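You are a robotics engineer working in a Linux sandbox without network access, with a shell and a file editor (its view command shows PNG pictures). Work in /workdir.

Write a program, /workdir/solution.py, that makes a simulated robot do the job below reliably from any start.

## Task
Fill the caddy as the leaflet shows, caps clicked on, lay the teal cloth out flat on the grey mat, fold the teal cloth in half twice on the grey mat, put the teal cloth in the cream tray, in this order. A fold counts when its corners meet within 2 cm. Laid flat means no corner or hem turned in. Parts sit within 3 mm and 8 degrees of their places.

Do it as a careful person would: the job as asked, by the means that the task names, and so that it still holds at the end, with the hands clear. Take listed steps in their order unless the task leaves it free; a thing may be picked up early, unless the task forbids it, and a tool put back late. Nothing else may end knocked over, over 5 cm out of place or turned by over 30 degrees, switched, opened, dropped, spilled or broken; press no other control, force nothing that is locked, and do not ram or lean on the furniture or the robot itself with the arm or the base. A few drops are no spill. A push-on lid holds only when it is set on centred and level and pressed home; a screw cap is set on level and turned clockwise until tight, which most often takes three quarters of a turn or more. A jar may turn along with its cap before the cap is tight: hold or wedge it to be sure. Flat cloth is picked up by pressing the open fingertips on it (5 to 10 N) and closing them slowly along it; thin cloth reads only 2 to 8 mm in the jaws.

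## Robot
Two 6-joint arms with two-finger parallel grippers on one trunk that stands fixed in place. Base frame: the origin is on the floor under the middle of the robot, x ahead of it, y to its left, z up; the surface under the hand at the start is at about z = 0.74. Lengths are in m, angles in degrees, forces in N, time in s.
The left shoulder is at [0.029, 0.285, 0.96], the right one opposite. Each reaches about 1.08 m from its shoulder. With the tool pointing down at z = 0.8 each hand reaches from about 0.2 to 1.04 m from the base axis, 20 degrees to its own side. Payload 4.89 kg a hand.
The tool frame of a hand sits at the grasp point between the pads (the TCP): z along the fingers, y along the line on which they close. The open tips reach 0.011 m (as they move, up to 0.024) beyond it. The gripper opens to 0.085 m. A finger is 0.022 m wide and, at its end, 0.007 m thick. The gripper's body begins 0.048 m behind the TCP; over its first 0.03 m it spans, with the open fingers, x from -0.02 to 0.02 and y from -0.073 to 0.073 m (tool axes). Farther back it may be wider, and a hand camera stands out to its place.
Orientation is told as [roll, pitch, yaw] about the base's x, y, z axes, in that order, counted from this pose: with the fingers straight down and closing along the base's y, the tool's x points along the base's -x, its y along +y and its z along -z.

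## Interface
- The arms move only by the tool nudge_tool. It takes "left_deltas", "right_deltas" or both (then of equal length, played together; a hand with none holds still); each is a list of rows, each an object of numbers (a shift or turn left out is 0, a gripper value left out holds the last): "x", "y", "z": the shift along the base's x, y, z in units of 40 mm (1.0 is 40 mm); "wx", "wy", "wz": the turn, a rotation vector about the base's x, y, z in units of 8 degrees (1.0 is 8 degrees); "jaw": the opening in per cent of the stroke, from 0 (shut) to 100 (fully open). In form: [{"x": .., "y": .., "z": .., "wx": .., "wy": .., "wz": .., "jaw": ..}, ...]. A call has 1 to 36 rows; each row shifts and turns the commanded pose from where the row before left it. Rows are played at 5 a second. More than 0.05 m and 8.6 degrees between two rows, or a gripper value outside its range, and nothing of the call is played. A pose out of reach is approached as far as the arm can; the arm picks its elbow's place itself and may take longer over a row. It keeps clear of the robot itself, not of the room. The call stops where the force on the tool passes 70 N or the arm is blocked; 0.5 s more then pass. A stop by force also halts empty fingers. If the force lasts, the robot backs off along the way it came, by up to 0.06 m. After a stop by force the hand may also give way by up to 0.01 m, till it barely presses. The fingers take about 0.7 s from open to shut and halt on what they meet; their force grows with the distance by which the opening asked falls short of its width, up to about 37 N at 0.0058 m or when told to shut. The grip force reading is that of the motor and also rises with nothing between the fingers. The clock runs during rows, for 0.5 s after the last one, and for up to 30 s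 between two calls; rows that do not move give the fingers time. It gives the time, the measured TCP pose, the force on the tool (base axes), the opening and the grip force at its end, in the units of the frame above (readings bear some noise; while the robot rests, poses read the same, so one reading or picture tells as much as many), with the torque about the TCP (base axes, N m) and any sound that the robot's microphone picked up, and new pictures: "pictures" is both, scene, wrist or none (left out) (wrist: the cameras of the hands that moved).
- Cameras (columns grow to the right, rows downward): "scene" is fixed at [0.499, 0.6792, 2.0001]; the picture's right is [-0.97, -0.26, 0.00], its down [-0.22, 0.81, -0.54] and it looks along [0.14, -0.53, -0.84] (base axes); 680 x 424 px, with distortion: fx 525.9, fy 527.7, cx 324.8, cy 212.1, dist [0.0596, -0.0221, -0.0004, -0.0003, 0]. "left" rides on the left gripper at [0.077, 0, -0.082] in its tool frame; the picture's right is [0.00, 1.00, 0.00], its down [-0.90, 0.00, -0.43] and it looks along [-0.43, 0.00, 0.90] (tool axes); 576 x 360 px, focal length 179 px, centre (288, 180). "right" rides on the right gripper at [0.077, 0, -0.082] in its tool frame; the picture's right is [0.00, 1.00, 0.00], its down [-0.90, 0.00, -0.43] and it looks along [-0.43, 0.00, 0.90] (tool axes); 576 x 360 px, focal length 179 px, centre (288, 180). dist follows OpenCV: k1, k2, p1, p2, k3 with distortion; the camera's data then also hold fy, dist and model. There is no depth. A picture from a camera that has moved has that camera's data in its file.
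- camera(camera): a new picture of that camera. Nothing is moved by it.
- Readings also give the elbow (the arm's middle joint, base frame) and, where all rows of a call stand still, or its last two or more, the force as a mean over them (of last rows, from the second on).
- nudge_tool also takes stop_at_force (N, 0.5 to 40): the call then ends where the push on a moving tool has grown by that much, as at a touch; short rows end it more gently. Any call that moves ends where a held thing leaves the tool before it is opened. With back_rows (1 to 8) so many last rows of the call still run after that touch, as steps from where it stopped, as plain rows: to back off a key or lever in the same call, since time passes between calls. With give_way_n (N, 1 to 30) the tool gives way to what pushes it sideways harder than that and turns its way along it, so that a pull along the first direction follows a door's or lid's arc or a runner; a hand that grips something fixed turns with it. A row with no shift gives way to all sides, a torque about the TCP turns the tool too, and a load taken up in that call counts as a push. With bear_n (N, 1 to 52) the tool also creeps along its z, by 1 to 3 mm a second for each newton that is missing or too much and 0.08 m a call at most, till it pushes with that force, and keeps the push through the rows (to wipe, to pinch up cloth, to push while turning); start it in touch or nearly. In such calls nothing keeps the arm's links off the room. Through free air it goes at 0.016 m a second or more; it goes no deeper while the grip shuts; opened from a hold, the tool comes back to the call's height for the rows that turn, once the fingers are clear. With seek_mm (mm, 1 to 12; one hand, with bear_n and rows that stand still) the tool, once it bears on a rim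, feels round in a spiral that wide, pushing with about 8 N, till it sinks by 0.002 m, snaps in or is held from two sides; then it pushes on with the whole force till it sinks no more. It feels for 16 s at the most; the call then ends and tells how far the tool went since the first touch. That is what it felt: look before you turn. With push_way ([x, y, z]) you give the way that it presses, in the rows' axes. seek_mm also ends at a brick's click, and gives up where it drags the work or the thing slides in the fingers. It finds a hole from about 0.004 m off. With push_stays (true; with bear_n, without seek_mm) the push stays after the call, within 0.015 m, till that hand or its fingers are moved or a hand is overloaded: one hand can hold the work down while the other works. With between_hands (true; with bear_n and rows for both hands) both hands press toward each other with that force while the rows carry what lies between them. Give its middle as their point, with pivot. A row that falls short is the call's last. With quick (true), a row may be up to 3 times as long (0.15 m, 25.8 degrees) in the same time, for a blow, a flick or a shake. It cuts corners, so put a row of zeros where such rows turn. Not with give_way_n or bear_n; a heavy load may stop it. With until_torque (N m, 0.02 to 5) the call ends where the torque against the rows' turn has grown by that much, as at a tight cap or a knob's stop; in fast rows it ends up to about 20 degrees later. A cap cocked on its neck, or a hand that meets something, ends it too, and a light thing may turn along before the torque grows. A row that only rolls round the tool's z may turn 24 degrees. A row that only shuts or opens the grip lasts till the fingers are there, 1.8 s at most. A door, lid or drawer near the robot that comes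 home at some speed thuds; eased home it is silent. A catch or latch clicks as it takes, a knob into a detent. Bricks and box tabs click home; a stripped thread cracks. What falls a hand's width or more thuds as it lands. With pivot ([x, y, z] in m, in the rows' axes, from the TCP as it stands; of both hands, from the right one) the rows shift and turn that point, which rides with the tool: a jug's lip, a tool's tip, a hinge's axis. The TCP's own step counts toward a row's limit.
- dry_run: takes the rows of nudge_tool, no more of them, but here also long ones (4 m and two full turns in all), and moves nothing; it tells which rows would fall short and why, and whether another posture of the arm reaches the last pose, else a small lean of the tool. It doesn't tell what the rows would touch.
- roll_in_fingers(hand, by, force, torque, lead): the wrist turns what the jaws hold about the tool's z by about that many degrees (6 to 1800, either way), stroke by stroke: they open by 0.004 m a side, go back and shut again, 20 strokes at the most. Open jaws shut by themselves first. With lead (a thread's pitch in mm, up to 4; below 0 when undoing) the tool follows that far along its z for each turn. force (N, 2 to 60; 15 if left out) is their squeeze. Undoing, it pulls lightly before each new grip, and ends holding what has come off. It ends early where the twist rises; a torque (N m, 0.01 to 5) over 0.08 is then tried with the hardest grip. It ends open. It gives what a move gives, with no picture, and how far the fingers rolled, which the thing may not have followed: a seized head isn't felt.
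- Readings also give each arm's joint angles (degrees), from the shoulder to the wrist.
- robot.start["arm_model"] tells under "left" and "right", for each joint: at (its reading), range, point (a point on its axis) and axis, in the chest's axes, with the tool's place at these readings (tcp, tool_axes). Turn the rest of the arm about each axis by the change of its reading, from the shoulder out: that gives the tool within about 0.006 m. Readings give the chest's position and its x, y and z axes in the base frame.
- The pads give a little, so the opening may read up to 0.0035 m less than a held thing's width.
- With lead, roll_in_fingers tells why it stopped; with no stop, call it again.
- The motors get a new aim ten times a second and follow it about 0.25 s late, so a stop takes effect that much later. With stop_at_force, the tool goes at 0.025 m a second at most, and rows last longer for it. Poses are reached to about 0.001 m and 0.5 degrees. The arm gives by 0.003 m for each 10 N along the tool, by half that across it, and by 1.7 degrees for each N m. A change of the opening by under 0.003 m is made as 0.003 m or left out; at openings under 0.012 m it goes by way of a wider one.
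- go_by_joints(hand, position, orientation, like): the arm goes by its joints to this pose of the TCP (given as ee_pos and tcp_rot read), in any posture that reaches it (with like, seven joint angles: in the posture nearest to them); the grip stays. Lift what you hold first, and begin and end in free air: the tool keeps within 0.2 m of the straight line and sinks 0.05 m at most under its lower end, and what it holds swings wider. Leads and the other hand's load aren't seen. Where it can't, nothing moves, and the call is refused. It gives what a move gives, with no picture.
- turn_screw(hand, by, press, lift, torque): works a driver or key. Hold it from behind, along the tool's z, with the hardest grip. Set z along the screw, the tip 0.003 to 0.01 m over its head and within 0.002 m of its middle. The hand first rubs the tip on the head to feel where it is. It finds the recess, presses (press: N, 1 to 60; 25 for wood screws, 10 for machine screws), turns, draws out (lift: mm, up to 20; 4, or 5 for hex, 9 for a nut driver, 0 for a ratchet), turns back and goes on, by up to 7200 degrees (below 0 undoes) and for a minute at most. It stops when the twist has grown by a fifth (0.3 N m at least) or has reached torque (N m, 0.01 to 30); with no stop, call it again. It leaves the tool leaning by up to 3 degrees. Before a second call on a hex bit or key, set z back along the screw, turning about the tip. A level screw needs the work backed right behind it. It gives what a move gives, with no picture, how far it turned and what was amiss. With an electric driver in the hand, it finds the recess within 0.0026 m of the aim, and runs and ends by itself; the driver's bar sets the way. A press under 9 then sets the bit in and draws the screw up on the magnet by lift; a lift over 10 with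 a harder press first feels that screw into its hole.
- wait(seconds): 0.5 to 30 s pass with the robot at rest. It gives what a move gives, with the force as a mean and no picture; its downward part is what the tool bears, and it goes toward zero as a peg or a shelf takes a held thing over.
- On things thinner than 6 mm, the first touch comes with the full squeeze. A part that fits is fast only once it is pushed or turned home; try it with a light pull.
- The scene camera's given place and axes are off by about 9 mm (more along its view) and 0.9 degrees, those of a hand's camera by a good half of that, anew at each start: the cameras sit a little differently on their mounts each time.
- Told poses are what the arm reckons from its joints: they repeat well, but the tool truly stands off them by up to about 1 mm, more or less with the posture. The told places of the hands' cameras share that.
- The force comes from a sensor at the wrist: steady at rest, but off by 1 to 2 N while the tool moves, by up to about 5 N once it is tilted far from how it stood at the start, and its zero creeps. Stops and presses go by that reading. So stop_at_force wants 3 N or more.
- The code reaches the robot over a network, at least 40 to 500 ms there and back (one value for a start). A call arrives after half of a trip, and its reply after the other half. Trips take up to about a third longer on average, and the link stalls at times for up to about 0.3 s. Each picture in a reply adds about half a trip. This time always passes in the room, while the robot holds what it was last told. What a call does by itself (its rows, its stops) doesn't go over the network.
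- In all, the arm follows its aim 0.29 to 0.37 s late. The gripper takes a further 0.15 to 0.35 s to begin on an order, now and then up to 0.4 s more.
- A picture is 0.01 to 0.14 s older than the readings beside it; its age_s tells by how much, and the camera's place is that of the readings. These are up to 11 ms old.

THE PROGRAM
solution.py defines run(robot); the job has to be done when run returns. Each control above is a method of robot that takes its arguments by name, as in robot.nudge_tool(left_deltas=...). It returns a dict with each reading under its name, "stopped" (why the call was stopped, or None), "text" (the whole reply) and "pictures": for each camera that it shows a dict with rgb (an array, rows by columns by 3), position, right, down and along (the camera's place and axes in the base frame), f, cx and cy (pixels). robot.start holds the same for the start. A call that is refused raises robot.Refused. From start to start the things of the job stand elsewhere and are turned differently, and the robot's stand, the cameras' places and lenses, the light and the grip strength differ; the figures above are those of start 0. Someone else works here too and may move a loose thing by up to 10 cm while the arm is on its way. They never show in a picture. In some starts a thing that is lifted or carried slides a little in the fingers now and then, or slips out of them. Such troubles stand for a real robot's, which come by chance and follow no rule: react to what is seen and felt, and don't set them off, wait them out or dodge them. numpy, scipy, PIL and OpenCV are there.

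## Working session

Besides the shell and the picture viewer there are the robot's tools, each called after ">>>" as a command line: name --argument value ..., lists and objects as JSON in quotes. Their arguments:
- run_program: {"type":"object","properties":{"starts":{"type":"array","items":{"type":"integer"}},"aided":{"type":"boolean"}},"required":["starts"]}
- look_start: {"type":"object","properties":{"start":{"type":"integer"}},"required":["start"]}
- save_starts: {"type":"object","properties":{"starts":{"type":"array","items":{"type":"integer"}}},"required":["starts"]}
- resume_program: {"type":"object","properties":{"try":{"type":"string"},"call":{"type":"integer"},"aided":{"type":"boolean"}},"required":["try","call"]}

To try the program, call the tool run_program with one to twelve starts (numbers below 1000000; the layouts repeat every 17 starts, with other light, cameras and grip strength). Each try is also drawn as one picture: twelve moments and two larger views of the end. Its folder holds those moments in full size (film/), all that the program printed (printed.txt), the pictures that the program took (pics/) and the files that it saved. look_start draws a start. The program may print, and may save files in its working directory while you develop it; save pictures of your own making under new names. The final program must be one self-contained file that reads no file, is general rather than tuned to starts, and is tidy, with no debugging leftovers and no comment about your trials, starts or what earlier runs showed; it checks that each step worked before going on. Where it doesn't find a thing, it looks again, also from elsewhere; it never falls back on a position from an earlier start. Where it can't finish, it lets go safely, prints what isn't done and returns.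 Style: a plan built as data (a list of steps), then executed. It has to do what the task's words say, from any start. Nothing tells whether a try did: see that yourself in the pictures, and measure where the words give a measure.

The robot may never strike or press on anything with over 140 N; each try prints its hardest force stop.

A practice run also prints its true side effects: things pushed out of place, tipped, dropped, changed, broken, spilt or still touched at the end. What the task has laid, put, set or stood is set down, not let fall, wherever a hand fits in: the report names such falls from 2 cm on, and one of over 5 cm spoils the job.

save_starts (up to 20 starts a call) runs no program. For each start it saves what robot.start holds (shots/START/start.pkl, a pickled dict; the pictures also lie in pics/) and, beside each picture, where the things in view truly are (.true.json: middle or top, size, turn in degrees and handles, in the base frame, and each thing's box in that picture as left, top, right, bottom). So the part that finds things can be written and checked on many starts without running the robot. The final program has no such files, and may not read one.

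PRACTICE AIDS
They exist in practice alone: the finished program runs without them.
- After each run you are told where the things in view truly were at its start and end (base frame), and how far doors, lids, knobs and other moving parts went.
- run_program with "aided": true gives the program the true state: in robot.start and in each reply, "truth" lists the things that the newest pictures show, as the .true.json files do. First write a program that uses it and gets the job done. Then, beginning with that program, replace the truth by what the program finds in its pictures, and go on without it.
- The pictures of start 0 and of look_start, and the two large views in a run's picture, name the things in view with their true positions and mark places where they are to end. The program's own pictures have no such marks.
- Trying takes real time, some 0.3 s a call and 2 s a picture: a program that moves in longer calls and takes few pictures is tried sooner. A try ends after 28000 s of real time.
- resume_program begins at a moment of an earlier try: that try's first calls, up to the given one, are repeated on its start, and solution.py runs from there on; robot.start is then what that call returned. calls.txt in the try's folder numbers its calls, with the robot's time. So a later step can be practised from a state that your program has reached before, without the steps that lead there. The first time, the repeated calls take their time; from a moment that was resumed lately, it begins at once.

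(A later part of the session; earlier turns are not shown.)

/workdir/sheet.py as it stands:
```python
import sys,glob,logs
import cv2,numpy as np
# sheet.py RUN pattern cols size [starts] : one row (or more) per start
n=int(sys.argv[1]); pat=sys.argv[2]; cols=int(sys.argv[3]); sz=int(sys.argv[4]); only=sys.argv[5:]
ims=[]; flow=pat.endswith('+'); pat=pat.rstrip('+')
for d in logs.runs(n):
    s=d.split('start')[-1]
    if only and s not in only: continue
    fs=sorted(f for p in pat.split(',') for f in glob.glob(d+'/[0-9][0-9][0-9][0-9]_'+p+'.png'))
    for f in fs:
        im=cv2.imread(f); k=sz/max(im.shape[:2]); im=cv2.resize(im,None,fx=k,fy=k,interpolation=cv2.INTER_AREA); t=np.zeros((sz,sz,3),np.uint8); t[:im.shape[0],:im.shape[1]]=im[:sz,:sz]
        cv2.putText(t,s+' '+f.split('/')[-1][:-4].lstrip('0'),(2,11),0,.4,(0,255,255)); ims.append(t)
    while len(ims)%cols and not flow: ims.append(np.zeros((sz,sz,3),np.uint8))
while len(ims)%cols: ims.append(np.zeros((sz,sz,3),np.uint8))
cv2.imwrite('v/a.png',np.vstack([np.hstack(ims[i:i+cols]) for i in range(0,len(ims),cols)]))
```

```bash
cd /workdir && cat dev/d_parts.py dev/f_caddy.py dev/x_caddy.py
```

```text
# ---------------------------------------------------------------- finding the caddy and its parts

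# A part is round. Its bands run from the top down, in mm: (colour, upper height, radius, lower height, radius).
# grip is the height at which the finger tips take it, and socket the colour of its place in the caddy.
Part = namedtuple("Part", "name socket radius height grip bands")


def part(name, socket, grip, *bands):
    return Part(name, socket, max(max(b[2], b[4]) for b in bands) / 1000, bands[0][1] / 1000, grip / 1000, bands)


def bottle(name, colour, radius, height):
    return part(name, colour, height - 38, ("pale", height, 7, height - 13, 7),
                (colour, height - 13, radius - 3, height - 15.5, radius), (colour, height - 15.5, radius, 36, radius),
                ("pale", 36, radius, 15, radius), (colour, 15, radius, 0, radius))


def cap(colour, radius):
    return part(colour + " cap", colour, 4, (colour, 20, radius, 0, radius))


BOTTLES = {"green": bottle("lens polish bottle", "green", 13, 65), "red": bottle("alcohol bottle", "red", 15, 73),
           "blue": bottle("screen spray bottle", "blue", 17, 83)}
CAPS = {"green": cap("green", 11), "red": cap("red", 13), "blue": cap("blue", 15)}
TOOLS = [
    part("putty pot", "pale", 22, ("pale", 42, 16, 35, 16), ("pale", 35, 16, 32, 19), ("pale", 32, 19, 0, 19)),
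    part("air blower", "orange", 23, (None, 82, 2, 54, 4), ("orange", 54, 11, 40, 21), ("orange", 40, 21, 0, 21)),
    part("swab tube", "yellow", 28, ("pale", 54, 11.5, 47, 11.5), ("yellow", 47, 11.5, 44, 14),
         ("yellow", 44, 14, 37, 14), ("pale", 37, 14, 16, 14), ("yellow", 16, 14, 0, 14)),
    part("lens brush", "purple", 24, (None, 69, 8, 62, 10), (None, 62, 10, 42, 7.5), ("purple", 42, 9, 39, 11),
         ("purple", 39, 11, 0, 11))]
PARTS = [*BOTTLES.values(), *CAPS.values(), *TOOLS]

# Sockets by colour: the place in the caddy's own axes and the radius of the coloured rim.
SOCKETS = {"pale": (-0.028, -0.079, 0.0225), "purple": (-0.028, -0.027, 0.0145), "orange": (-0.028, 0.027, 0.0245),
           "yellow": (-0.028, 0.081, 0.0175), "green": (0.028, -0.06, 0.0165), "red": (0.028, 0.0, 0.0185),
           "blue": (0.028, 0.06, 0.0205)}
CADDY_HALF = np.array([0.058, 0.108])
RIM_Z, SOCKET_FLOOR_Z = TABLE_Z + 0.02, TABLE_Z + 0.004


class Caddy(namedtuple("Caddy", "centre yaw")):
    def socket(self, colour):
        x, y, _ = SOCKETS[colour]
        return self.centre + x * heading(self.yaw) + y * heading(self.yaw + 90)

    def covers(self, xy, margin=0.0):
        local = (xy - self.centre) @ frame(self.yaw)
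        return np.all(np.abs(local) < CADDY_HALF + margin, -1)


def overhead(views, grid, colour, z, favour=0):
    """A colour's likeness on the level z, averaged over the views that see each cell; favour is that of near ones."""
    total, count = 0.0, 0.0
    for view in views:
        pixels = grid.pixels(view, z)
        weight = view.sees(pixels) / np.linalg.norm(lifted(grid.xy, z) - view.origin, axis=-1) ** favour
        total, count = total + view.sample(pixels, view.colour(colour)) * weight, count + weight
    return (total / np.maximum(count, 1e-9)).astype(np.float32)


def ring_mean(image, grid, inner, outer):
    reach = int(outer / grid.cell) + 1
    radius = np.hypot(*np.mgrid[-reach:reach + 1, -reach:reach + 1]) * grid.cell
    kernel = ((radius >= inner) & (radius <= outer)).astype(np.float32)
    return cv2.filter2D(image, -1, kernel / kernel.sum(), borderType=cv2.BORDER_CONSTANT)


def find_table(views, mat):
    """The outline of the table top: the rectangle around the wood that joins the mat."""
    grid = Grid(mat.centre - [0.6, 1.0], mat.centre + [0.6, 1.0], 0.005)
    wood = cv2.morphologyEx((overhead(views, grid, "wood", TABLE_Z) > 0.5).astype(np.uint8), cv2.MORPH_OPEN, disc(2))
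    labels, _ = ndimage.label(wood | (np.abs(grid.xy - mat.centre).max(-1) < MAT_SIDE / 2 + 0.02))
    top = (labels == labels[tuple(grid.index(mat.centre).astype(int))]) & (wood > 0)
    local = (grid.xy[top] - mat.centre) @ frame(mat.yaw)
    return Table(mat, *np.percentile(local, [0.2, 99.8], axis=0))


class Table(namedtuple("Table", "mat low high")):
    def covers(self, xy, margin=0.0):
        local = (xy - self.mat.centre) @ frame(self.mat.yaw)
        return np.all((local > self.low - margin) & (local < self.high + margin), -1)


def find_caddy(views, grid):
    """The caddy, roughly: where the rims of all colours stand in their pattern."""
    rims = {}
    for colour, (_, _, radius) in SOCKETS.items():
        image = overhead(views, grid, colour, RIM_Z)
        rims[colour] = (ring_mean(image, grid, radius - 0.003, radius + 0.002)
                        - ring_mean(image, grid, radius + 0.004, radius + 0.008))
    found = []
    for yaw in np.arange(-180, 180, 3.0):
        origin = Caddy(np.zeros(2), yaw)
        score = sum(ndimage.shift(rim, -np.round(origin.socket(colour) / grid.cell), order=0)
                    for colour, rim in rims.items()) / len(rims)
        found.append((score.max(), yaw, grid.best(score)))
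    score, yaw, centre = max(found, key=lambda f: f[0])
    find_caddy.score = score  #DEV
    return Caddy(centre, yaw) if score > 0.13 else None


def fit_caddy(view, caddy):
    """The caddy's exact place from the rims in a close view; None if they aren't about where they were."""
    angles = np.arange(0, 360, 7.5)
    spokes = np.column_stack([np.cos(np.radians(angles)), np.sin(np.radians(angles))])
    bright = view.rgb.max(2)
    values = np.r_[caddy.centre, caddy.yaw]
    for reach, tolerance in ((0.007, 0.0015), (0.003, 0.0005), (0.0025, 0.0003)):
        now, steps, marks = Caddy(values[:2], values[2]), np.linspace(-reach, reach, 29), {}
        for colour, (_, _, radius) in SOCKETS.items():
            def pixels(offset):
                points = now.socket(colour) + spokes[:, None] * (radius + steps + offset)[:, None]
                return view.project(lifted(points, RIM_Z))
            middle = pixels(0)
            ridge = view.sample(middle, bright) - np.maximum(*(view.sample(pixels(o), bright) for o in (-0.003, 0.003)))
            ridge = ridge * (view.sample(middle, view.colour(colour)) > 0.3) * view.sees(middle)
            weight = np.clip(ridge - 0.5 * ridge.max(1, keepdims=True), 0, None) + 1e-9
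            points = now.socket(colour) + spokes * (radius + weight @ steps / weight.sum(1))[:, None]
            marks[colour] = points[ridge.max(1) > 15]

        def misfit(v):
            return np.concatenate([np.linalg.norm(points - Caddy(v[:2], v[2]).socket(colour), axis=1) - SOCKETS[colour][2]
                                   for colour, points in marks.items()])

        if sum(map(len, marks.values())) < 40:
            return None
        fit = least_squares(misfit, values, loss="cauchy", f_scale=tolerance, x_scale=[0.001, 0.001, 1])
        values = fit.x
    fit_caddy.fit = fit; fit_caddy.marks = marks  #DEV
    return Caddy(values[:2], values[2]) if np.sum(np.abs(fit.fun) < 0.0007) >= 45 else None


def draw_part(view, thing, foot):
    """How the part would look standing there: the picture's window, its colours in it, and the rim around it."""
    box = np.array(np.meshgrid([-1, 1], [-1, 1], [0, 1])).reshape(3, -1).T
    corners = view.project(foot + box * [thing.radius + 0.007, thing.radius + 0.007, thing.height])
    low, high = np.floor(corners.min(0)).astype(int), np.ceil(corners.max(0)).astype(int)
    if np.any(high - low > 260):
        return None
    fine = (np.stack(np.meshgrid(np.arange(2 * (high[0] - low[0])), np.arange(2 * (high[1] - low[1]))), -1) - 0.5) / 2
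    rays = view.rays(low + fine)
    slope = (rays[..., :2] / np.minimum(rays[..., 2:], -1e-3)).astype(np.float32)
    free, nearest, layers = np.ones(fine.shape[:2], bool), np.inf, {}
    for colour, top, top_radius, bottom, bottom_radius in thing.bands:
        gap = np.inf
        for share in np.linspace(0, 1, int(top - bottom) // 2 + 2):
            z = foot[2] + (top + share * (bottom - top)) / 1000
            offset = slope * np.float32(z - view.origin[2]) + (view.origin[:2] - foot[:2]).astype(np.float32)
            gap = np.minimum(gap, np.hypot(offset[..., 0], offset[..., 1])
                             - np.float32(top_radius + share * (bottom_radius - top_radius)) / 1000)
        if colour:
            layers[colour] = layers.get(colour, False) | (free & (gap < 0))
        free, nearest = free & (gap >= 0), np.minimum(nearest, gap)

    def shrink(mask):
        return cv2.resize(mask.astype(np.float32), tuple(high - low), interpolation=cv2.INTER_AREA)

    return low, {colour: shrink(mask) for colour, mask in layers.items()}, shrink(nearest < 0.005)


def match_part(view, thing, foot, reach):
    """Shifts the part's drawing by up to reach pixels to where it fits best: the new foot and the fit, 0 to 1."""
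    drawn = draw_part(view, thing, foot)
    if drawn is None:
        return foot, None
    low, layers, near = drawn
    window = np.stack(np.meshgrid(np.arange(-reach, near.shape[1] + reach), np.arange(-reach, near.shape[0] + reach)), -1)
    seen = view.sample(window + low, view.clear)
    body = sum(layers.values())
    if cv2.matchTemplate(seen, body, cv2.TM_CCORR)[reach, reach] < 0.6 * body.sum():
        return foot, None
    score, weights = 0.0, 0.0
    for colour, layer in layers.items():
        image = view.sample(window + low, view.colour(colour)) * seen
        region = near if colour != "pale" or len(layers) == 1 else body
        weight = np.sqrt(layer.sum()) * (0.7 if colour == "pale" else 1.0)
        both = cv2.matchTemplate(image, layer, cv2.TM_CCORR)
        either = cv2.matchTemplate(image, region, cv2.TM_CCORR) + cv2.matchTemplate(seen, layer, cv2.TM_CCORR)
        score, weights = score + weight * 2 * both / (either + 1), weights + weight
    score = score / weights
    if list(layers) == ["pale"]:
        outline = cv2.morphologyEx(body, cv2.MORPH_GRADIENT, disc(1))
        edges = view.sample(window + low, view.colour("edge"))
        score = score * (0.3 + 0.7 * cv2.matchTemplate(edges, outline, cv2.TM_CCORR) / outline.sum())
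    row, column = np.unravel_index(np.argmax(score), score.shape)
    shift = np.array([column, row], float) - reach
    for axis, line, k in ((0, score[row], column), (1, score[:, column], row)):
        if 0 < k < 2 * reach:
            shift[axis] += 0.5 * (line[k - 1] - line[k + 1]) / min(line[k - 1] - 2 * line[k] + line[k + 1], -1e-9)
    level = foot + 0.7 * thing.height * UP
    return at(view.on_plane(view.project(level) + shift, level[2]), foot[2]), float(score.max())


def fit_part(view, thing, foot, reach=8):
    for pixels in (reach, 2, 1):
        foot, quality = match_part(view, thing, foot, pixels)
        if quality is None:
            return foot, 0.0
    return foot, quality


def find_part(views, grid, thing, allowed):
    """The place, among the allowed cells, that looks most like the part standing on the table, and how much so."""
    coloured = [band for band in thing.bands if band[0]]
    score = 0.0
    for colour in dict.fromkeys(band[0] for band in coloured):
        _, top, _, _, radius = next(band for band in coloured if band[0] == colour)
        image = overhead(views, grid, colour, TABLE_Z + top / 1000)
        score = score + (ring_mean(image, grid, 0, radius / 1000)
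                         - 0.7 * ring_mean(image, grid, radius / 1000 + 0.004, radius / 1000 + 0.01))
    score, found = score * allowed, []
    for _ in range(4):
        xy = grid.best(score)
        score[np.linalg.norm(grid.xy - xy, axis=-1) < 0.015] = 0
        fits = [fit for fit in (match_part(view, thing, at(xy, TABLE_Z), 3) for view in views) if fit[1] is not None]
        if fits:
            quality = np.array([q for _, q in fits])
            found.append((quality.sum() / (len(fits) + 0.15), np.median([foot[:2] for foot, _ in fits], 0)))
    return max(found, key=lambda f: f[0])[::-1] if found else (None, 0.0)


# ---------------------------------------------------------------- filling the caddy

WORKER = "right"
CAMERA_BEHIND = 0.077
JAW_ROOM = 0.016
CAP_OVERLAP = 0.013
TRIES = 5


def survey(place, wanted, wide=False):
    """Looks over the caddy's end of the table and notes where the caddy and the loose parts stand."""
    rounds = [((-0.02, -0.24, 0.97), (-0.02, -0.48, 0.97)), ((-0.12, -0.36, 0.93), (0.04, -0.38, 0.99)),
              ((-0.06, -0.06, 0.99), (-0.06, -0.58, 0.99))]
    grid, views = place.grid(0.002), []
    grid = Grid(grid.low, (grid.xy[-1, -1, 0], place.spot(0, 0.3)[1]), grid.cell)
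    for number, spots in enumerate(rounds):
        views += [place.look_from(WORKER, place.hover(WORKER, place.spot(x, y), z)) for x, y, z in spots]
        if wide and number == 0:
            continue
        if place.caddy is None:
            place.caddy = find_caddy(views, grid)
        if place.caddy is None:
            continue
        allowed = place.table.covers(grid.xy) & ~place.caddy.covers(grid.xy)
        for thing in PARTS:
            if thing not in place.placed:
                xy, quality = find_part(views, grid, thing, allowed)
                note('survey', thing.name, xy, round(quality, 2))  #DEV
                if quality > 0.45:
                    place.standing[thing] = xy
        if wanted is None or wanted in place.standing:
            return
    raise Failed(f"the {wanted.name if place.caddy and wanted else 'caddy'} is not to be seen")


def pitched(yaw, pitch):
    return down(yaw, pitch * heading(yaw))


def look_down_on(place, xy, yaw, z, gap=STROKE):
    """A picture with the camera right over the point, or as near to that as the arm reaches."""
    for offset in (CAMERA_BEHIND, 0.05, 0.02):
        pose = Pose(at(xy + offset * heading(yaw), z), down(yaw), gap)
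        if place.rig.reaches(WORKER, pose.position, pose.axes):
            return place.look_from(WORKER, pose, z)
    return place.look_from(WORKER, place.hover(WORKER, xy, z, yaw, gap), z)


def measure_caddy(place):
    for _ in range(3):
        if place.caddy is None:
            survey(place, None)
        view = look_down_on(place, place.caddy.centre - [0.02, 0.0], 0.0, 0.89)
        place.caddy = fit_caddy(view, place.caddy)
        if place.caddy:
            return view
    raise Failed("the caddy's sockets can't be made out")


def widest_above(thing, height):
    radii = [max(r1, r2) / 1000 for _, top, r1, _, r2 in thing.bands if top / 1000 > height]
    return max(radii, default=None)


def grasp_yaw(place, thing, xy, pitch):
    """The turn of the hand that keeps the fingers and their links farthest from the part's neighbours."""
    half = thing.radius + JAW_ROOM / 2
    boxes = [(thing.grip - 0.004, (0.012, half + 0.014)), (thing.grip + 0.034, (0.02, half + 0.032))]
    others = [(other, spot, 0.0) for other, spot in place.standing.items() if other != thing]
    others += [(other, place.caddy.socket(other.socket), z - TABLE_Z) for other, z in place.placed.items()]

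    def room(yaw):
        least = 0.015
        for height, size in boxes:
            behind = np.array([(height - thing.grip) * np.tan(np.radians(pitch)), 0.0])
            circles = [(spot, widest_above(other, height - raised)) for other, spot, raised in others]
            if height < RIM_Z - TABLE_Z:
                circles += [(place.caddy.socket(colour), rim + 0.002) for colour, (_, _, rim) in SOCKETS.items()]
            for spot, radius in circles:
                if radius:
                    outside = np.abs((spot - xy) @ frame(yaw) + behind) - size
                    least = min(least, np.linalg.norm(np.maximum(outside, 0)) + min(outside.max(), 0) - radius)
        return least - 2e-5 * abs(yaw)

    return max(np.arange(-90, 91, 7.5), key=room)


def pick_up(place, thing, pitch):
    """Takes the part from the table. Gives the TCP's height over the part's foot, or None if it isn't in the hand."""
    rig = place.rig
    if thing not in place.standing:
        survey(place, thing)
    xy = place.standing[thing]
    yaw, gap = grasp_yaw(place, thing, xy, pitch), 2 * thing.radius + JAW_ROOM
    foot, quality = fit_part(look_down_on(place, xy, yaw, 0.885, gap), thing, at(xy, TABLE_Z), 14)
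    note('pick', thing.name, yaw, foot, round(quality, 2))  #DEV
    if quality < 0.62:
        del place.standing[thing]
        return None
    place.standing[thing] = foot[:2]

    axes = pitched(yaw, pitch)
    tips = foot + (thing.grip + 0.011 * np.sin(np.radians(pitch))) * UP
    grasp = tips - tip_reach(2 * thing.radius) * axes[:, 2]
    if thing.height > 0.03:
        grasp[:2] -= 0.006 * np.tan(np.radians(pitch)) * heading(yaw) * -1
    rig.go(WORKER, Pose(at(grasp, 0.885), axes), Pose(grasp + (thing.height - thing.grip + 0.012) * UP), still=1)
    seen, quality = fit_part(rig.look(WORKER), thing, foot, 6)
    note('hover', (seen - foot) * 1000, round(quality, 2))  #DEV
    if quality < 0.5 or dist(seen, foot) > 0.005 or not rig.go(WORKER, Pose(grasp), step=0.01, stop_at_force=6):
        rig.go(WORKER, Pose(at(rig.position(WORKER), 0.885)))
        return None
    rig.go(WORKER, Pose(grasp), still=1)
    rig.set_gap(**{WORKER: 2 * thing.radius - 0.008})
    height = rig.position(WORKER)[2] - TABLE_Z
    offset = axes.T @ (foot - grasp)
    del place.standing[thing]
    if holds(place, thing):
        rig.go(WORKER, Pose(grasp + 0.02 * UP), step=0.01)
        rig.go(WORKER, Pose(at(grasp, 0.865 + height)))
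    if holds(place, thing):
        return offset
    rig.set_gap(**{WORKER: gap})
    rig.go(WORKER, Pose(at(grasp, TRAVEL_Z)))
    return None


def holds(place, thing):
    return -0.0055 < place.rig.gap(WORKER) - 2 * thing.radius < 0.003


def pitch_for(place, thing):
    """How far the fingers must point forward for the arm to reach the part's place in the caddy."""
    xy = place.caddy.socket(thing.socket)
    for pitch in (0, 5, 10, 15, 20):
        if place.rig.reaches(WORKER, at(xy + [0.004, 0], 0.89 + thing.grip), pitched(place.caddy.yaw, pitch)):
            break
    return pitch


def let_go(place, thing):
    rig = place.rig
    rig.set_gap(**{WORKER: 2 * thing.radius + 0.009})
    here = rig.position(WORKER)
    rig.go(WORKER, Pose(here + (thing.height - thing.grip + 0.01) * UP), step=0.015)
    rig.go(WORKER, Pose(at(here, 0.89)))


def set_in_socket(place, thing):
    rig = place.rig
    for _ in range(TRIES):
        pitch = pitch_for(place, thing)
        offset = pick_up(place, thing, pitch)
        if offset is None:
            continue
        axes = pitched(place.caddy.yaw, pitch)

        def over(z):
            return at(place.caddy.socket(thing.socket), z) - axes @ offset

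        rig.go(WORKER, Pose(over(0.865), axes), still=1)
        view = rig.look(WORKER)
        caddy = fit_caddy(view, place.caddy)
        note('caddy', caddy, 'inhand', fit_part(view, thing, rig.position(WORKER) + rig.axes(WORKER) @ offset, 6), rig.position(WORKER) + rig.axes(WORKER) @ offset)  #DEV
        rig.go(WORKER, Pose(over(RIM_Z + 0.012)), still=1)
        rig.go(WORKER, Pose(over(RIM_Z + 0.008), axes), still=1)
        rig.go(WORKER, Pose(over(SOCKET_FLOOR_Z - 0.004)), step=0.003, stop_at_force=4)
        note('seat', (rig.position(WORKER) - over(SOCKET_FLOOR_Z)) * 1000)  #DEV
        let_go(place, thing)
        place.placed[thing] = SOCKET_FLOOR_Z
        view = measure_caddy(place)
        foot, quality = fit_part(view, thing, at(place.caddy.socket(thing.socket), SOCKET_FLOOR_Z), 4)
        note('placed', thing.name, (foot[:2] - place.caddy.socket(thing.socket)) * 1000, round(quality, 2), place.caddy)  #DEV
        return
    raise Failed(f"the {thing.name} can't be put in")


def put_cap_on(place, colour):
    rig, thing, host = place.rig, CAPS[colour], BOTTLES[colour]
    seat = SOCKET_FLOOR_Z + host.height - CAP_OVERLAP
    for _ in range(TRIES):
        pitch = pitch_for(place, host)
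        xy = place.caddy.socket(colour)
        neck, quality = fit_part(look_down_on(place, xy, 0.0, 0.885), host, at(xy, SOCKET_FLOOR_Z), 4)
        note('neck', (neck[:2] - xy) * 1000, quality)  #DEV
        offset = pick_up(place, thing, pitch)
        if offset is None:
            continue
        axes = pitched(place.caddy.yaw, pitch)

        def over(z):
            return at(neck, z) - axes @ offset

        rig.go(WORKER, Pose(over(0.865), axes), still=1)
        view = rig.look(WORKER)
        note('inhand', fit_part(view, thing, rig.position(WORKER) + rig.axes(WORKER) @ offset, 6), rig.position(WORKER) + rig.axes(WORKER) @ offset)  #DEV
        rig.go(WORKER, Pose(over(seat + CAP_OVERLAP + 0.01)), still=1)
        rig.go(WORKER, Pose(over(seat + CAP_OVERLAP + 0.006), axes), still=1)
        rig.go(WORKER, Pose(over(seat - 0.004)), step=0.002, stop_at_force=4)
        note('touch', (rig.position(WORKER) - over(seat)) * 1000)  #DEV
        for force in (10, 18, 28):
            rig.play({WORKER: [{}] * 5}, bear_n=force, push_way=[0, 0, -1])
            note('press', force, (rig.position(WORKER) - over(seat)) * 1000)  #DEV
        rig.go(WORKER, Pose(rig.position(WORKER) + 0.008 * UP), step=0.003)
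        let_go(place, thing)
        place.placed[thing] = seat
        view = measure_caddy(place)
        return
    raise Failed(f"the {thing.name} can't be put on")


def run(robot):
    global CLOTHLOG; CLOTHLOG=False
    place=Workplace(robot)
    get_bearings(place)
    survey(place,None)
    measure_caddy(place)
    for t in BOTTLES.values(): set_in_socket(place,t)
    for c in CAPS: put_cap_on(place,c)
    for t in TOOLS: set_in_socket(place,t)
```

```bash
cd /workdir && cat r.sh sp.sh f.sh; ls runs | tail -30; cat runs/041_start0/calls.txt | tail -70 | cut -c1-150; cat shots/0/pics/*scene*.true.json | head -c 5000
```

```text
#!/bin/bash
cd /workdir; date +%H:%M; d=$(ls -d runs/* | tail -1); echo $d; grep "^#" $d/log.txt | grep -v "Square(centre\|TRUE bare" | sed 's/np.float64//g; s/array//g' | cut -c1-200; grep -E "out of reach|stopped" $d/log.txt | sed -E 's/ [LR] \[.*(left|right) hand out of reach/ \1/' | cut -c1-200; n=${d#runs/}; python3 sheet.py $((10#${n:0:3})) "$1+" ${2:-4} ${3:-300}
#!/bin/bash
for d in runs/$1_start*; do echo "== ${d#*start}: $(grep -E "# [0-9]+ (trail|stretch|LOST|edge|hem|TAUTEN|STROKE|DONE|END|TRUE (laid|fold|tray)|bared|Trace)" $d/log.txt | sed -E "s/np.float64//g; s/# [0-9]+ //; s/trail ([0-9.]+) [0-9]+/t\1/; s/[{}':,]//g; s/\(([0-9]) ([0-9]+)\)/c\1@\2/g; s/the cloth doesn.*//; s/TRUE (\w+) [0-9.]+/\1/; s/\] 0\.[0-9]+$/]/; s/(stretch [0-9.]+) \S+ \S+/\1/; s/ +/ /g; s/0\././g; s/hem \[.*/HEM/" | tr '\n' '|' | cut -c1-${2:-1200})"; done
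#!/bin/bash
# f.sh run start from to width
awk -v a=$3 -v b=$4 '($1>=a && $1<=b && $1!="#") || ($1=="#" && $2>=a && $2<=b)' runs/$1_start$2/log.txt | sed 's/<_run_code//g; s/ nudge / /; s/np.float64//g; s/out of reach, approached as far as the arm can/OOR/g; s/the commanded pose is now the measured one//' | grep -v " camer " | cut -c1-${5:-230}
026_start5
026_start6
026_start8
026_start9
027_start0
028_start0
029_start0
030_start0
031_start0
032_start0
033_start0
034_start8
035_start8
036_start8
037_start1
037_start10
037_start11
037_start12
037_start13
037_start14
037_start15
037_start2
037_start4
037_start5
037_start7
037_start8
038_start0
039_start0
040_start0
041_start0
116 217.4 s wait
117 218.7 s nudge_tool
118 218.8 s camera
119 218.9 s camera
120 222.3 s nudge_tool
121 224.0 s nudge_tool
122 225.3 s nudge_tool
123 227.0 s nudge_tool
124 235.5 s nudge_tool
125 236.9 s nudge_tool
126 237.0 s camera
127 237.1 s camera
128 239.7 s nudge_tool
129 241.8 s nudge_tool
130 243.9 s nudge_tool
131 244.0 s camera
132 248.2 s nudge_tool
133 250.4 s nudge_tool
134 251.9 s nudge_tool
135 253.2 s nudge_tool
136 255.5 s nudge_tool
137 255.6 s camera
138 255.8 s camera
139 257.6 s nudge_tool
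140 259.0 s nudge_tool
141 260.7 s nudge_tool
142 262.6 s nudge_tool
143 263.7 s nudge_tool
144 265.6 s nudge_tool
145 265.7 s camera
146 265.8 s camera
147 268.2 s nudge_tool
148 270.1 s nudge_tool
149 271.6 s nudge_tool
150 273.3 s nudge_tool
151 275.0 s nudge_tool
152 276.1 s nudge_tool
153 277.9 s nudge_tool
154 280.4 s nudge_tool
155 280.5 s camera
156 280.6 s camera
157 283.0 s nudge_tool
158 284.9 s nudge_tool
159 286.2 s nudge_tool
160 287.9 s nudge_tool
161 289.4 s nudge_tool
162 290.4 s nudge_tool
163 292.4 s nudge_tool
164 294.9 s nudge_tool
165 294.9 s camera
166 295.0 s camera
167 298.4 s nudge_tool
168 300.1 s nudge_tool
169 301.6 s nudge_tool
170 303.3 s nudge_tool
171 312.7 s nudge_tool
172 314.2 s nudge_tool
173 314.3 s camera
174 314.4 s camera
175 317.0 s nudge_tool
176 318.6 s nudge_tool
177 320.4 s nudge_tool
178 320.4 s camera
179 324.4 s nudge_tool
180 326.7 s nudge_tool
181 328.0 s nudge_tool
182 329.3 s nudge_tool
183 333.6 s nudge_tool
184 333.6 s camera
185 333.9 s camera
{"time_s": 0.0, "things": [{"name": "screen spray bottle", "centre": [0.654, -0.381, 0.782], "size": [0.034, 0.034, 0.083], "yaw": 124.0, "tilt": 0, "foot_top_z": [0.74, 0.823], "box": [367, 130, 380, 153]}, {"name": "alcohol bottle", "centre": [0.73, -0.501, 0.777], "size": [0.03, 0.03, 0.073], "yaw": -164.0, "tilt": 0, "foot_top_z": [0.74, 0.813], "box": [353, 100, 363, 121]}, {"name": "lens polish bottle", "centre": [0.801, -0.609, 0.773], "size": [0.026, 0.026, 0.065], "yaw": 133.0, "tilt": 0, "foot_top_z": [0.74, 0.805], "box": [341, 75, 348, 93]}, {"name": "swab tube", "centre": [0.616, -0.477, 0.767], "size": [0.028, 0.028, 0.054], "yaw": 176.0, "tilt": 0, "foot_top_z": [0.74, 0.794], "box": [386, 115, 396, 132]}, {"name": "air blower", "centre": [0.594, -0.42, 0.781],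 "size": [0.042, 0.042, 0.082], "yaw": 178.0, "tilt": 0, "foot_top_z": [0.74, 0.822], "box": [387, 125, 402, 149]}, {"name": "lens brush", "centre": [0.623, -0.571, 0.775], "size": [0.022, 0.022, 0.069], "yaw": 166.0, "tilt": 0, "foot_top_z": [0.74, 0.809], "box": [390, 90, 400, 110]}, {"name": "cleaning putty pot", "centre": [0.713, -0.299, 0.761], "size": [0.038, 0.038, 0.042], "yaw": -2.0, "tilt": 0, "foot_top_z": [0.74, 0.782]}, {"name": "blue bottle cap", "centre": [0.676, -0.571, 0.75], "size": [0.03, 0.03, 0.02], "yaw": -111.0, "tilt": 0, "foot_top_z": [0.74, 0.76], "box": [374, 97, 383, 108]}, {"name": "red bottle cap", "centre": [0.653, -0.274, 0.75], "size": [0.026, 0.026, 0.02], "yaw": -124.0, "tilt": 0, "foot_top_z": [0.74, 0.76]}, {"name": "green bottle cap", "centre": [0.721, -0.375, 0.75], "size": [0.022, 0.022, 0.02], "yaw": 146.0, "tilt": 0, "foot_top_z": [0.74, 0.76], "box": [347, 140, 355, 150]}, {"name": "teal cloth", "centre": [0.644, 0.278, 0.756], "corners": [[0.587, 0.367, 0.769], [0.664, 0.18, 0.744], [0.742, 0.216, 0.747], [0.676, 0.373, 0.746]], "top_z": 0.791, "own_corners": [[0.587, 0.367, 0.769], [0.637, 0.315, 0.741], [0.737, 0.243, 0.741], [0.649, 0.371, 0.741]], "lies_open": 0.27, "box": [285, 312, 344, 393]}, {"name": "grey mat", "top": [0.783, -0.035, 0.742], "size": [0.38, 0.38], "yaw": -90.0}, {"name": "cream tray", "top": [0.931, 0.306, 0.744], "size": [0.2, 0.2], "yaw": -95.0}, {"name": "cleaning caddy", "centre": [0.866, -0.375, 0.75], "size": [0.216, 0.116, 0.02], "yaw": -90.0, "tilt": 0, "foot_top_z": [0.74, 0.76], "box": [279, 110, 332, 166]}, {"name": "cream tray", "centre": [0.931, 0.306, 0.751], "size": [0.21, 0.21, 0.022], "yaw": -95.0, "tilt": 0, "foot_top_z": [0.74, 0.762], "box": [143, 281, 260, 389]}]}
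```

View /workdir/start0/pics/000_scene.png

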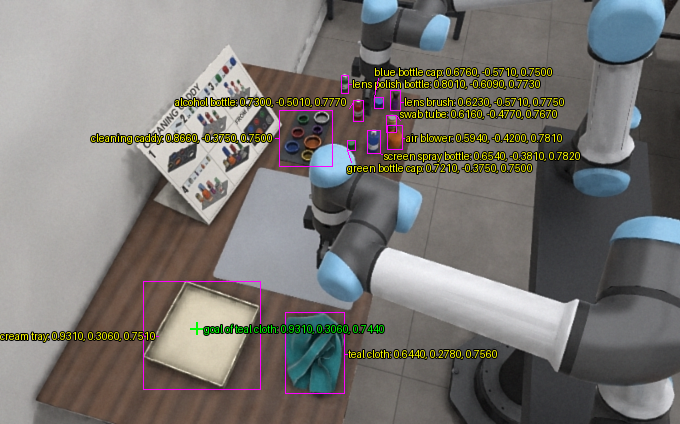

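```bash
cd /workdir && grep "^#" runs/041_start0/log.txt | cut -c1-220; ls runs/041_start0; cat sheet.py
```

```text
# 0 Square(centre=array([ 0.7817, -0.035 ]), yaw=np.float64(0.061532123655767317)) (array([-0.2305, -0.6102]), array([0.4601, 0.5801])) [array([-0.0048, -0.003 ,  0.0017,  0.3183, -0.0825,  0.343 ]), array([-0.0055, -0.0
# 10 gaps {'left': (0.0029, 7.7), 'right': (0.0023, 15.0)}
# 16 ERR [(6, 148, np.float64(28.0)), (-2, -145, np.float64(34.0)), (-3, -146, np.float64(33.0)), (-1, 143, np.float64(27.0))]
# 23 strip [0.1483 0.2945 0.1488 0.2966] 60.1 bared [0.7037 0.     1.7692] ends [1.125 3.5  ]
# 23 TRUE bare 0.0446 0.52 [292, 5, 294, 5, 297, 289] [9 8 7 5] 0.751
# 23 ERR [(0, 149, np.float64(9.0)), (0, -144, np.float64(8.0)), (-1, -149, np.float64(7.0)), (1, 145, np.float64(5.0))]
# 23 slides {'left': array([-0.006 , -0.0024]), 'right': array([-0.0022, -0.0024])}
# 31 strip [0.1493 0.2934 0.1492 0.2965] 60.0 bared [4.7407 2.8269 3.5962] ends [4.     2.3125]
# 31 TRUE bare 0.0442 0.52 [292, 3, 294, 8, 294, 292] [11  8  7  6] 0.753
# 31 ERR [(-4, 146, np.float64(11.0)), (-1, -146, np.float64(8.0)), (3, -147, np.float64(7.0)), (2, 147, np.float64(6.0))]
# 41 strip [0.1489 0.2928 0.1496 0.2961] 60.2 bared [5.     4.0769 4.5577] ends [4.    3.875]
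# 41 TRUE bare 0.0442 0.52 [289, 5, 294, 8, 294, 290] [11  7  7  6] 0.753
# 41 ERR [(-4, 146, np.float64(11.0)), (0, -144, np.float64(7.0)), (1, -149, np.float64(7.0)), (3, 146, np.float64(6.0))]
# 51 strip [0.1487 0.294  0.1501 0.2962] 60.2 bared [5.  5.5 4.5] ends [3.9375 3.4375]
# 51 TRUE bare 0.0443 0.52 [288, 5, 294, 8, 293, 290] [11  7  7  6] 0.753
# 51 ERR [(-3, 145, np.float64(11.0)), (-1, -143, np.float64(7.0)), (1, -148, np.float64(7.0)), (3, 147, np.float64(6.0))]
# 57 gaps {'left': (0.0023, 7.5), 'right': (0.002, 36.7)}
# 63 ERR [(12, 41, np.float64(33.0)), (57, 46, np.float64(40.0)), (-61, -71, np.float64(1.0)), (-9, -16, np.float64(1.0))]
# 70 quad [0.1429 0.1305 0.2278 0.2372] 0.0344 [-0.0008  0.0031  0.0081  0.0676] 26.7 -14 [-0.0393 -0.0236]
# 70 TRUE fold2 0.0277 0.33 [11, 124, 60, 81, 114, 92] [1 4 1 1] 0.777
# 70 ERR [(-7, 44, np.float64(1.0)), (-12, 54, np.float64(4.0)), (-12, -70, np.float64(1.0)), (31, -28, np.float64(1.0))]
# 70 Traceback (most recent call last):
0012_pin.png
0023_bare.png
0031_bare.png
0041_bare.png
0051_bare.png
0059_pin.png
0070_fold2.png
calls.txt
film
film.png
log.pkl
log.txt
pics
printed.txt
solution.py
import sys,glob,logs
import cv2,numpy as np
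# sheet.py RUN pattern cols size [starts] : one row (or more) per start
n=int(sys.argv[1]); pat=sys.argv[2]; cols=int(sys.argv[3]); sz=int(sys.argv[4]); only=sys.argv[5:]
ims=[]; flow=pat.endswith('+'); pat=pat.rstrip('+')
for d in logs.runs(n):
    s=d.split('start')[-1]
    if only and s not in only: continue
    fs=sorted(f for p in pat.split(',') for f in glob.glob(d+'/[0-9][0-9][0-9][0-9]_'+p+'.png'))
    for f in fs:
        im=cv2.imread(f); k=sz/max(im.shape[:2]); im=cv2.resize(im,None,fx=k,fy=k,interpolation=cv2.INTER_AREA); t=np.zeros((sz,sz,3),np.uint8); t[:im.shape[0],:im.shape[1]]=im[:sz,:sz]
        cv2.putText(t,s+' '+f.split('/')[-1][:-4].lstrip('0'),(2,11),0,.4,(0,255,255)); ims.append(t)
    while len(ims)%cols and not flow: ims.append(np.zeros((sz,sz,3),np.uint8))
while len(ims)%cols: ims.append(np.zeros((sz,sz,3),np.uint8))
cv2.imwrite('v/a.png',np.vstack([np.hstack(ims[i:i+cols]) for i in range(0,len(ims),cols)]))
```

```bash
cd /workdir && for f in x_f1 x_f2 x_f3 x_f4 x_f5 x_p1; do echo "#### $f"; cat dev/$f.py; done | cut -c1-220; for d in runs/02[7-9]* runs/03[0-6]* runs/03[89]* runs/040*; do echo "== $d"; grep -E "^# [0-9]+ (gaps|TRUE fold|press)" $d/log.txt | cut -c1-130 | head -8; done
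```

```text
#### x_f1
def run(robot):
    place=resume(robot,'008_start7'); rig=place.rig
    c=cloth_truth(place)[:,:2]
    rig.move(**{h:place.travel(h,place.hover(h,place.spot(-.05,.2*SIDE[h]),.92)) for h in HANDS})
    side=unit(c[1]-c[2]); out=-across(side); ang=bearing(out)
    mid=(c[1]+c[2])/2-out*.137; w=.25
    pinch2(place,{h:mid+side*w/2*SIDE[h] for h in HANDS},{h:ang-90*SIDE[h] for h in HANDS},.04)
    rig.move(.02,**pair(place,mid,ang,w,.17),still=2)
    ang=50; way=heading(ang); end=place.spot(0,0)-way*.065
    rig.move(.02,**pair(place,end+way*.16,ang,w,.165),still=2)
    rig.move(.015,**pair(place,end+way*.015,ang,w,.03,tilt=20)); rig.move(.01,**pair(place,end,ang,w,.008,tilt=30),still=1)
    rig.set_gap(left=.025,right=.025)
    rig.move(.015,**{h:Pose(rig.position(h)-.06*rig.axes(h)[:,2]) for h in HANDS})
    o=overview(place,'fold')
    mid,a,b,ang=rect(o); note(mid,a,b,ang); side=heading(ang+90); S=25
    spots={'left':mid+side*(edge_at(o,mid,side)-.004-.011*np.cos(np.radians(S))),'right':mid-side*(edge_at(o,mid,-side)-.018)}
    w=dist(*spots.values()); mid=sum(spots.values())/2
    rig.move(**{h:place.travel(h,place.hover(h,mid+side*.15*SIDE[h],.92,ang-90*SIDE[h])) for h in HANDS})
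    pinch2(place,spots,{h:ang-90*SIDE[h] for h in HANDS},.046,8,{h:-side*SIDE[h]*S for h in HANDS})
    handpics(place,'pin')
    rig.move(.02,**pair(place,mid,ang,w,.17,S),still=2); scenepic(place,'hang')
    ang=0; way=heading(ang); end=place.spot(0,0)-way*.1
    rig.move(.02,**pair(place,end+way*.16,ang,w,.16,S),still=2)
    rig.move(.015,**pair(place,end+way*.015,ang,w,.03,S)); rig.move(.01,**pair(place,end,ang,w,.012,S),still=1)
    rig.set_gap(left=.03,right=.03)
    rig.move(.015,**{h:Pose(rig.position(h)-.06*rig.axes(h)[:,2]) for h in HANDS})
    overview(place,'fold')
#### x_f2
def run(robot):
    place=resume(robot,'008_start7'); rig=place.rig
    o=overview(place,'before')
    (cx,cy),(a,b),ang=cv2.minAreaRect((o.points*1000).astype(np.float32)); mid=np.array([cx,cy])/1000
    if a<b: a,b,ang=b,a,ang+90
    ang=wrap(ang,180); note(mid,a,b,ang); w=b/1000-.04; side=heading(ang+90); S=20
    rig.move(**{h:place.travel(h,place.hover(h,mid+side*.15*SIDE[h],.92,ang-90*SIDE[h])) for h in HANDS})
    pinch2(place,{h:mid+side*w/2*SIDE[h] for h in HANDS},{h:ang-90*SIDE[h] for h in HANDS},.046,8,{h:-side*SIDE[h]*S for h in HANDS})
    rig.move(.02,**pair(place,mid,ang,w,.17,S),still=2); scenepic(place,'hang')
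    ang=0; way=heading(ang); end=place.spot(0,0)-way*.1
    rig.move(.02,**pair(place,end+way*.16,ang,w,.16,S),still=2)
    rig.move(.015,**pair(place,end+way*.015,ang,w,.03,S,20)); rig.move(.01,**pair(place,end,ang,w,.012,S,30),still=1)
    scenepic(place,'down')
    rig.set_gap(left=.03,right=.03)
    rig.move(.015,**{h:Pose(rig.position(h)-.06*rig.axes(h)[:,2]) for h in HANDS})
    overview(place,'fold')
#### x_f3
def run(robot):
    place=resume(robot,'008_start7'); rig=place.rig
    mid=np.array([.7286,.0679]); ang=-39.7; side=heading(ang+90); way=heading(ang)
    for s,inner,lean,force,pl in ((.11,.02,0,8,1),(-.1,.02,4,8,1),(0.035,.02,4,16,1),(-.035,.02,0,8,0)):
        h='left'; gap=inner+.012
        pinch2(place,{h:mid+side*(.075+.012-gap/2)+way*s},{h:ang},gap,force,{h:-side*lean},.004,{h:-side*pl})
        rig.go(h,Pose(rig.position(h)+.02*UP),step=.01,still=1)
        keep('pin',cv2.resize(np.clip(rig.look(h).raw[110:260,213:363,::-1],0,255).astype(np.uint8),(300,300)))
        note(SPY.truth['teal cloth']['own_corners'])
        rig.go(h,Pose(rig.position(h)-.028*UP+at(side*.01,0)),step=.01)
        rig.set_gap(left=.03)
        rig.go(h,Pose(rig.position(h)+.06*UP),step=.02)
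    overview(place,'fold')
#### x_f4
RETREAT,INSIDE=0.022,0.003
def run(robot):
    global CLOTHLOG; CLOTHLOG=False
    place=resume(robot,'026_start0'); rig=place.rig
    fold_again(place)
#### x_f5
LEAN,TRAVEL=2,.036
def run(robot):
    global CLOTHLOG; CLOTHLOG=False
    place=resume(robot,'026_start0'); rig=place.rig
    put_in_tray(place)
#### x_p1
def run(robot):
    global CLOTHLOG; CLOTHLOG=False
    place=resume(robot,'026_start0'); rig=place.rig
    o=overview(place); q=Quad(o,60); out=heading(q.yaw); h='left'
    place.fly(right=aside(place,'right'))
    for v,l0,l1,fixed in ((-.8,5,16,1),(.8,10,16,1),(-.27,5,16,0),(.27,16,16,1)):
        o=look_at_cloth(place,h,q.centre)
        g=plough(place,h,o.edge(q.point(0,v),out),out,.044,l0,l1,fixed)
        rise(place,[h],.015,still=1); crop(place,h,'pin',f'{l0} {l1} {fixed} {g}'); note(truth())
        rise(place,[h],-.025); rig.set_gap(left=.03); rise(place,[h],.05)
    status(place,'end')
== runs/027_start0
# 10 gaps 0.036 {'left': 0.0}
# 20 gaps 0.036 {'left': 0.0035}
# 30 gaps 0.036 {'left': 0.002}
# 40 gaps 0.036 {'left': 0.0023}
== runs/028_start0
# 10 press 40.2 [ 1.25 -0.34 -0.13] [0.04, 0.09, 0.04]
# 22 press -0.2 [-0.64  1.75  5.46] [0.29, 0.01, 0.07]
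# 34 press -0.1 [-0.76  1.12  5.13] [0.21, -0.03, 0.06]
# 46 press -0.8 [-0.09  1.42  4.7 ] [0.25, -0.04, 0.04]
== runs/029_start0
# 8 press {'left': np.float64(-0.00021535860440502486), 'right': np.float64(-0.0014153586044050037)}
# 10 gaps {'left': (0.0, 26.7), 'right': (0.0, 29.4)}
== runs/030_start0
# 18 gaps {'left': (0.0023, 36.6), 'right': (0.0029, 9.1)}
# 33 TRUE fold2 0.0279 0.32 [4, 65, 84, 125, 66, 125] [1 5 1 1] 0.778
== runs/031_start0
# 18 gaps {'left': (0.002, 37.4), 'right': (0.0032, 4.7)}
# 33 TRUE fold2 0.0223 0.26 [10, 15, 11, 12, 16, 16] [ 1  9 12  1] 0.768
== runs/032_start0
# 12 press {'left': np.float64(0.00047060782248231625)}
# 14 gaps {'left': (0.0096, 34.7)}
== runs/033_start0
# 12 press {'left': np.float64(0.001198455521375319)}
# 14 gaps {'left': (0.0035, 14.0)}
== runs/034_start8
# 11 pressed [ 0.6997 -0.0911  0.0023] [-0.1   0.27  0.48]
# 31 pressed [0.7023 0.1264 0.002 ] [-0.43  0.88  3.73]
== runs/035_start8
# 11 pressed [ 0.7043 -0.088   0.0021] [-0.4   0.47  0.19]
== runs/036_start8
== runs/038_start0
# 10 gaps {'left': (0.0023, 11.2), 'right': (0.0029, 7.6)}
== runs/039_start0
# 10 gaps {'left': (0.0023, 8.4), 'right': (0.0029, 5.1)}
== runs/040_start0
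# 10 gaps {'left': (0.0029, 4.6), 'right': (0.0029, 6.7)}
```

View /workdir/runs/041_start0/0059_pin.png

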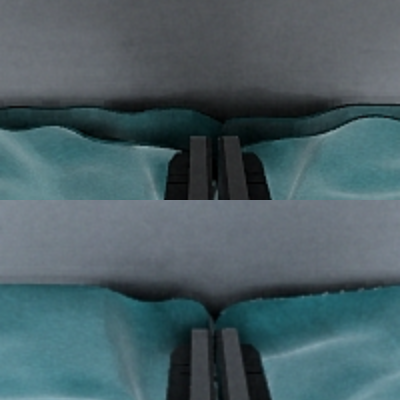

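```bash
cd /workdir && grep -l "seat" runs/*/log.txt; f=$(grep -l "seat" runs/*/log.txt | tail -1); echo $f; grep -n -i "click" $f | head -3 | cut -c1-400; grep -E "^#" $f | cut -c1-230 | sed -n '1,75p' | sed 's/np.float64//g; s/array//g'; cat logs.py
```

```text
runs/007_start1/log.txt
runs/007_start16/log.txt
runs/007_start7/log.txt
runs/007_start7/log.txt
# 15 Square(centre=([0.7324, 0.0663]), yaw=(0.09597218150629862)) (([-0.2341, -0.6103]), ([0.4603, 0.5801])) [([-0.0001, -0.0029, -0.0064, -0.2406,  0.4176, -0.117 ]), ([-0.0029, -0.0008, -0.0051
# 19 survey lens polish bottle [ 0.6256 -0.2404] 0.73
# 19 survey alcohol bottle [ 0.6658 -0.1785] 0.78
# 19 survey screen spray bottle [ 0.6141 -0.3551] 0.83
# 19 survey green cap [ 0.7075 -0.3607] 0.84
# 19 survey red cap [ 0.5504 -0.3862] 0.78
# 19 survey blue cap [ 0.6441 -0.2911] 0.88
# 19 survey putty pot [ 0.5967 -0.1739] 0.76
# 19 survey air blower [ 0.7087 -0.2421] 0.84
# 19 survey swab tube [ 0.552  -0.5402] 0.34
# 19 survey lens brush [ 0.6715 -0.4054] 0.78
# 23 pick lens polish bottle 0.0 [ 0.6255 -0.2406  0.74  ] 0.85
# 25 hover [1.4119 0.3088 0.    ] 0.89
# 32 caddy Caddy(centre=([ 0.8148, -0.2745]), yaw=(0.11878529374055481)) inhand (([ 0.8447, -0.3343,  0.8645]), 0.870241105556488) [ 0.8428 -0.3349  0.8645]
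# 35 seat [-0.3539  0.1488  1.5622]
# 40 placed lens polish bottle [ 0.6348 -0.4839] 0.81 Caddy(centre=([ 0.8145, -0.2748]), yaw=(0.06335901832620212))
# 42 pick alcohol bottle 0.0 [ 0.6651 -0.1797  0.74  ] 0.9
# 44 hover [1.4387 0.3083 0.    ] 0.9
# 51 caddy Caddy(centre=([ 0.8144, -0.2745]), yaw=(0.11280632034590511)) inhand (([ 0.8448, -0.2737,  0.8642]), 0.8856405019760132) [ 0.8419 -0.2745  0.8642]
# 54 seat [ 0.194  -0.0869 13.0809]
# 59 placed alcohol bottle [ 0.6517 -0.0954] 0.83 Caddy(centre=([ 0.8145, -0.2748]), yaw=(0.09701538991144863))
# 61 pick screen spray bottle 0.0 [ 0.6143 -0.3542  0.74  ] 0.95
# 63 hover [1.1498 0.209  0.    ] 0.93
# 70 caddy Caddy(centre=([ 0.8148, -0.2752]), yaw=(0.10259451978209129)) inhand (([ 0.8439, -0.2143,  0.8649]), 0.9244575500488281) [ 0.8422 -0.2144  0.8649]
# 73 seat [0.3382 0.3277 1.6729]
# 78 placed screen spray bottle [1.0863 1.7744] 0.87 Caddy(centre=([ 0.8143, -0.2748]), yaw=(0.0943181710263302))
# 80 neck [-0.0225  0.1976] 0.79234379529953
# 82 pick green cap 15.0 [ 0.7069 -0.3602  0.74  ] 0.94
# 84 hover [0.1838 0.3796 0.    ] 0.96
# 91 inhand (([ 0.8414, -0.3353,  0.8653]), 0.9381595253944397) [ 0.842  -0.3337  0.8653]
# 94 touch [ 0.6289 -0.2688  4.0156]
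# 95 press 10 [ 1.0289 -0.1688  3.5156]
# 96 press 18 [ 0.8289 -0.2688  2.6156]
# 97 press 28 [ 2.0289 -0.1688 -1.8844]
# 105 neck [-0.5334  0.0057] 0.8686608672142029
# 107 pick red cap 0.0 [ 0.5504 -0.386   0.74  ] 0.9
# 109 hover [0.0565 0.233  0.    ] 0.97
# 116 inhand (([ 0.8418, -0.2741,  0.8649]), 0.9613737463951111) [ 0.8419 -0.2743  0.8649]
# 119 touch [ 0.7926 -0.2808  3.1622]
# 120 press 10 [ 0.7926 -0.5808  2.8622]
# 121 press 18 [ 1.1926 -0.2808  1.9622]
# 122 press 28 [ 1.9926 -0.2808 -1.7378]
# 130 neck [-0.2661  1.1632] 0.8998833298683167
# 132 pick blue cap 0.0 [ 0.6441 -0.2913  0.74  ] 0.96
# 134 hover [ 0.1753 -0.128   0.    ] 0.96
# 141 inhand (([ 0.8425, -0.2143,  0.8648]), 0.9595543742179871) [ 0.8421 -0.2137  0.8648]
# 144 touch [-0.2153  0.2008  4.0809]
# 145 press 10 [0.2847 0.1008 3.5809]
# 146 press 18 [ 0.3847 -0.0992  2.4809]
# 147 press 28 [ 0.8847  0.0008 -2.1191]
# 155 pick putty pot 0.0 [ 0.5978 -0.1747  0.74  ] 0.9
# 157 hover [1.3539 0.1032 0.    ] 0.92
# 164 caddy Caddy(centre=([ 0.8152, -0.2743]), yaw=(0.09062873696017)) inhand (([ 0.7881, -0.3531,  0.8646]), 0.6984084844589233) [ 0.7871 -0.3536  0.8646]
# 167 seat [0.2652 0.4782 1.3397]
# 172 placed putty pot [ 0.4329 -1.0493] 0.85 Caddy(centre=([ 0.8148, -0.2743]), yaw=(0.09211787516152298))
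# 174 pick air blower 0.0 [ 0.7058 -0.2417  0.74  ] 0.97
# 176 hover [0.3525 0.1337 0.    ] 0.95
# 185 survey air blower [ 0.7087 -0.2405] 0.85
# 185 survey swab tube [ 0.5511 -0.5399] 0.34
# 185 survey lens brush [ 0.6715 -0.4054] 0.79
# 187 pick air blower 0.0 [ 0.7056 -0.2409  0.74  ] 0.97
# 189 hover [ 0.9239 -0.1014  0.    ] 0.95
# 198 survey air blower [ 0.7038 -0.2397] 0.84
# 198 survey swab tube [ 0.5511 -0.5399] 0.34
# 198 survey lens brush [ 0.6711 -0.4054] 0.79
# 200 pick air blower 0.0 [ 0.7056 -0.2407  0.74  ] 0.96
# 202 hover [ 0.9058 -0.1202  0.    ] 0.95
# 211 survey air blower [ 0.7088 -0.2401] 0.84
# 211 survey swab tube [ 0.5489 -0.5399] 0.34
# 211 survey lens brush [ 0.6712 -0.405 ] 0.76
# 213 pick air blower 0.0 [ 0.7056 -0.24    0.74  ] 0.97
# 215 hover [0.7905 0.1405 0.    ] 0.95
# 224 survey air blower [ 0.7087 -0.2401] 0.85
# 224 survey swab tube [ 0.552  -0.5401] 0.34
# 224 survey lens brush [ 0.6715 -0.4054] 0.77
import pickle,cv2,glob,numpy as np
def load(d):
    out=[]
    with open(d+'/log.pkl','rb') as f:
        while True:
            try: e=pickle.load(f)
            except Exception: break
            for p in (e[2].get('pictures') or {}).values():
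                if 'png' in p: p['rgb']=cv2.imdecode(p.pop('png'),1)
            out.append(e)
    return out
def T(r): return {t['name']+('_top' if 'top' in t else ''):t for t in r.get('truth',[])}
def runs(n): return sorted(glob.glob(f'/workdir/runs/{n:03d}_*'),key=lambda d:int(d.split('start')[-1].split('_')[0]))
def bgr(v): return np.clip(v.rgb,0,255).astype(np.uint8)[:,:,::-1].copy()
```

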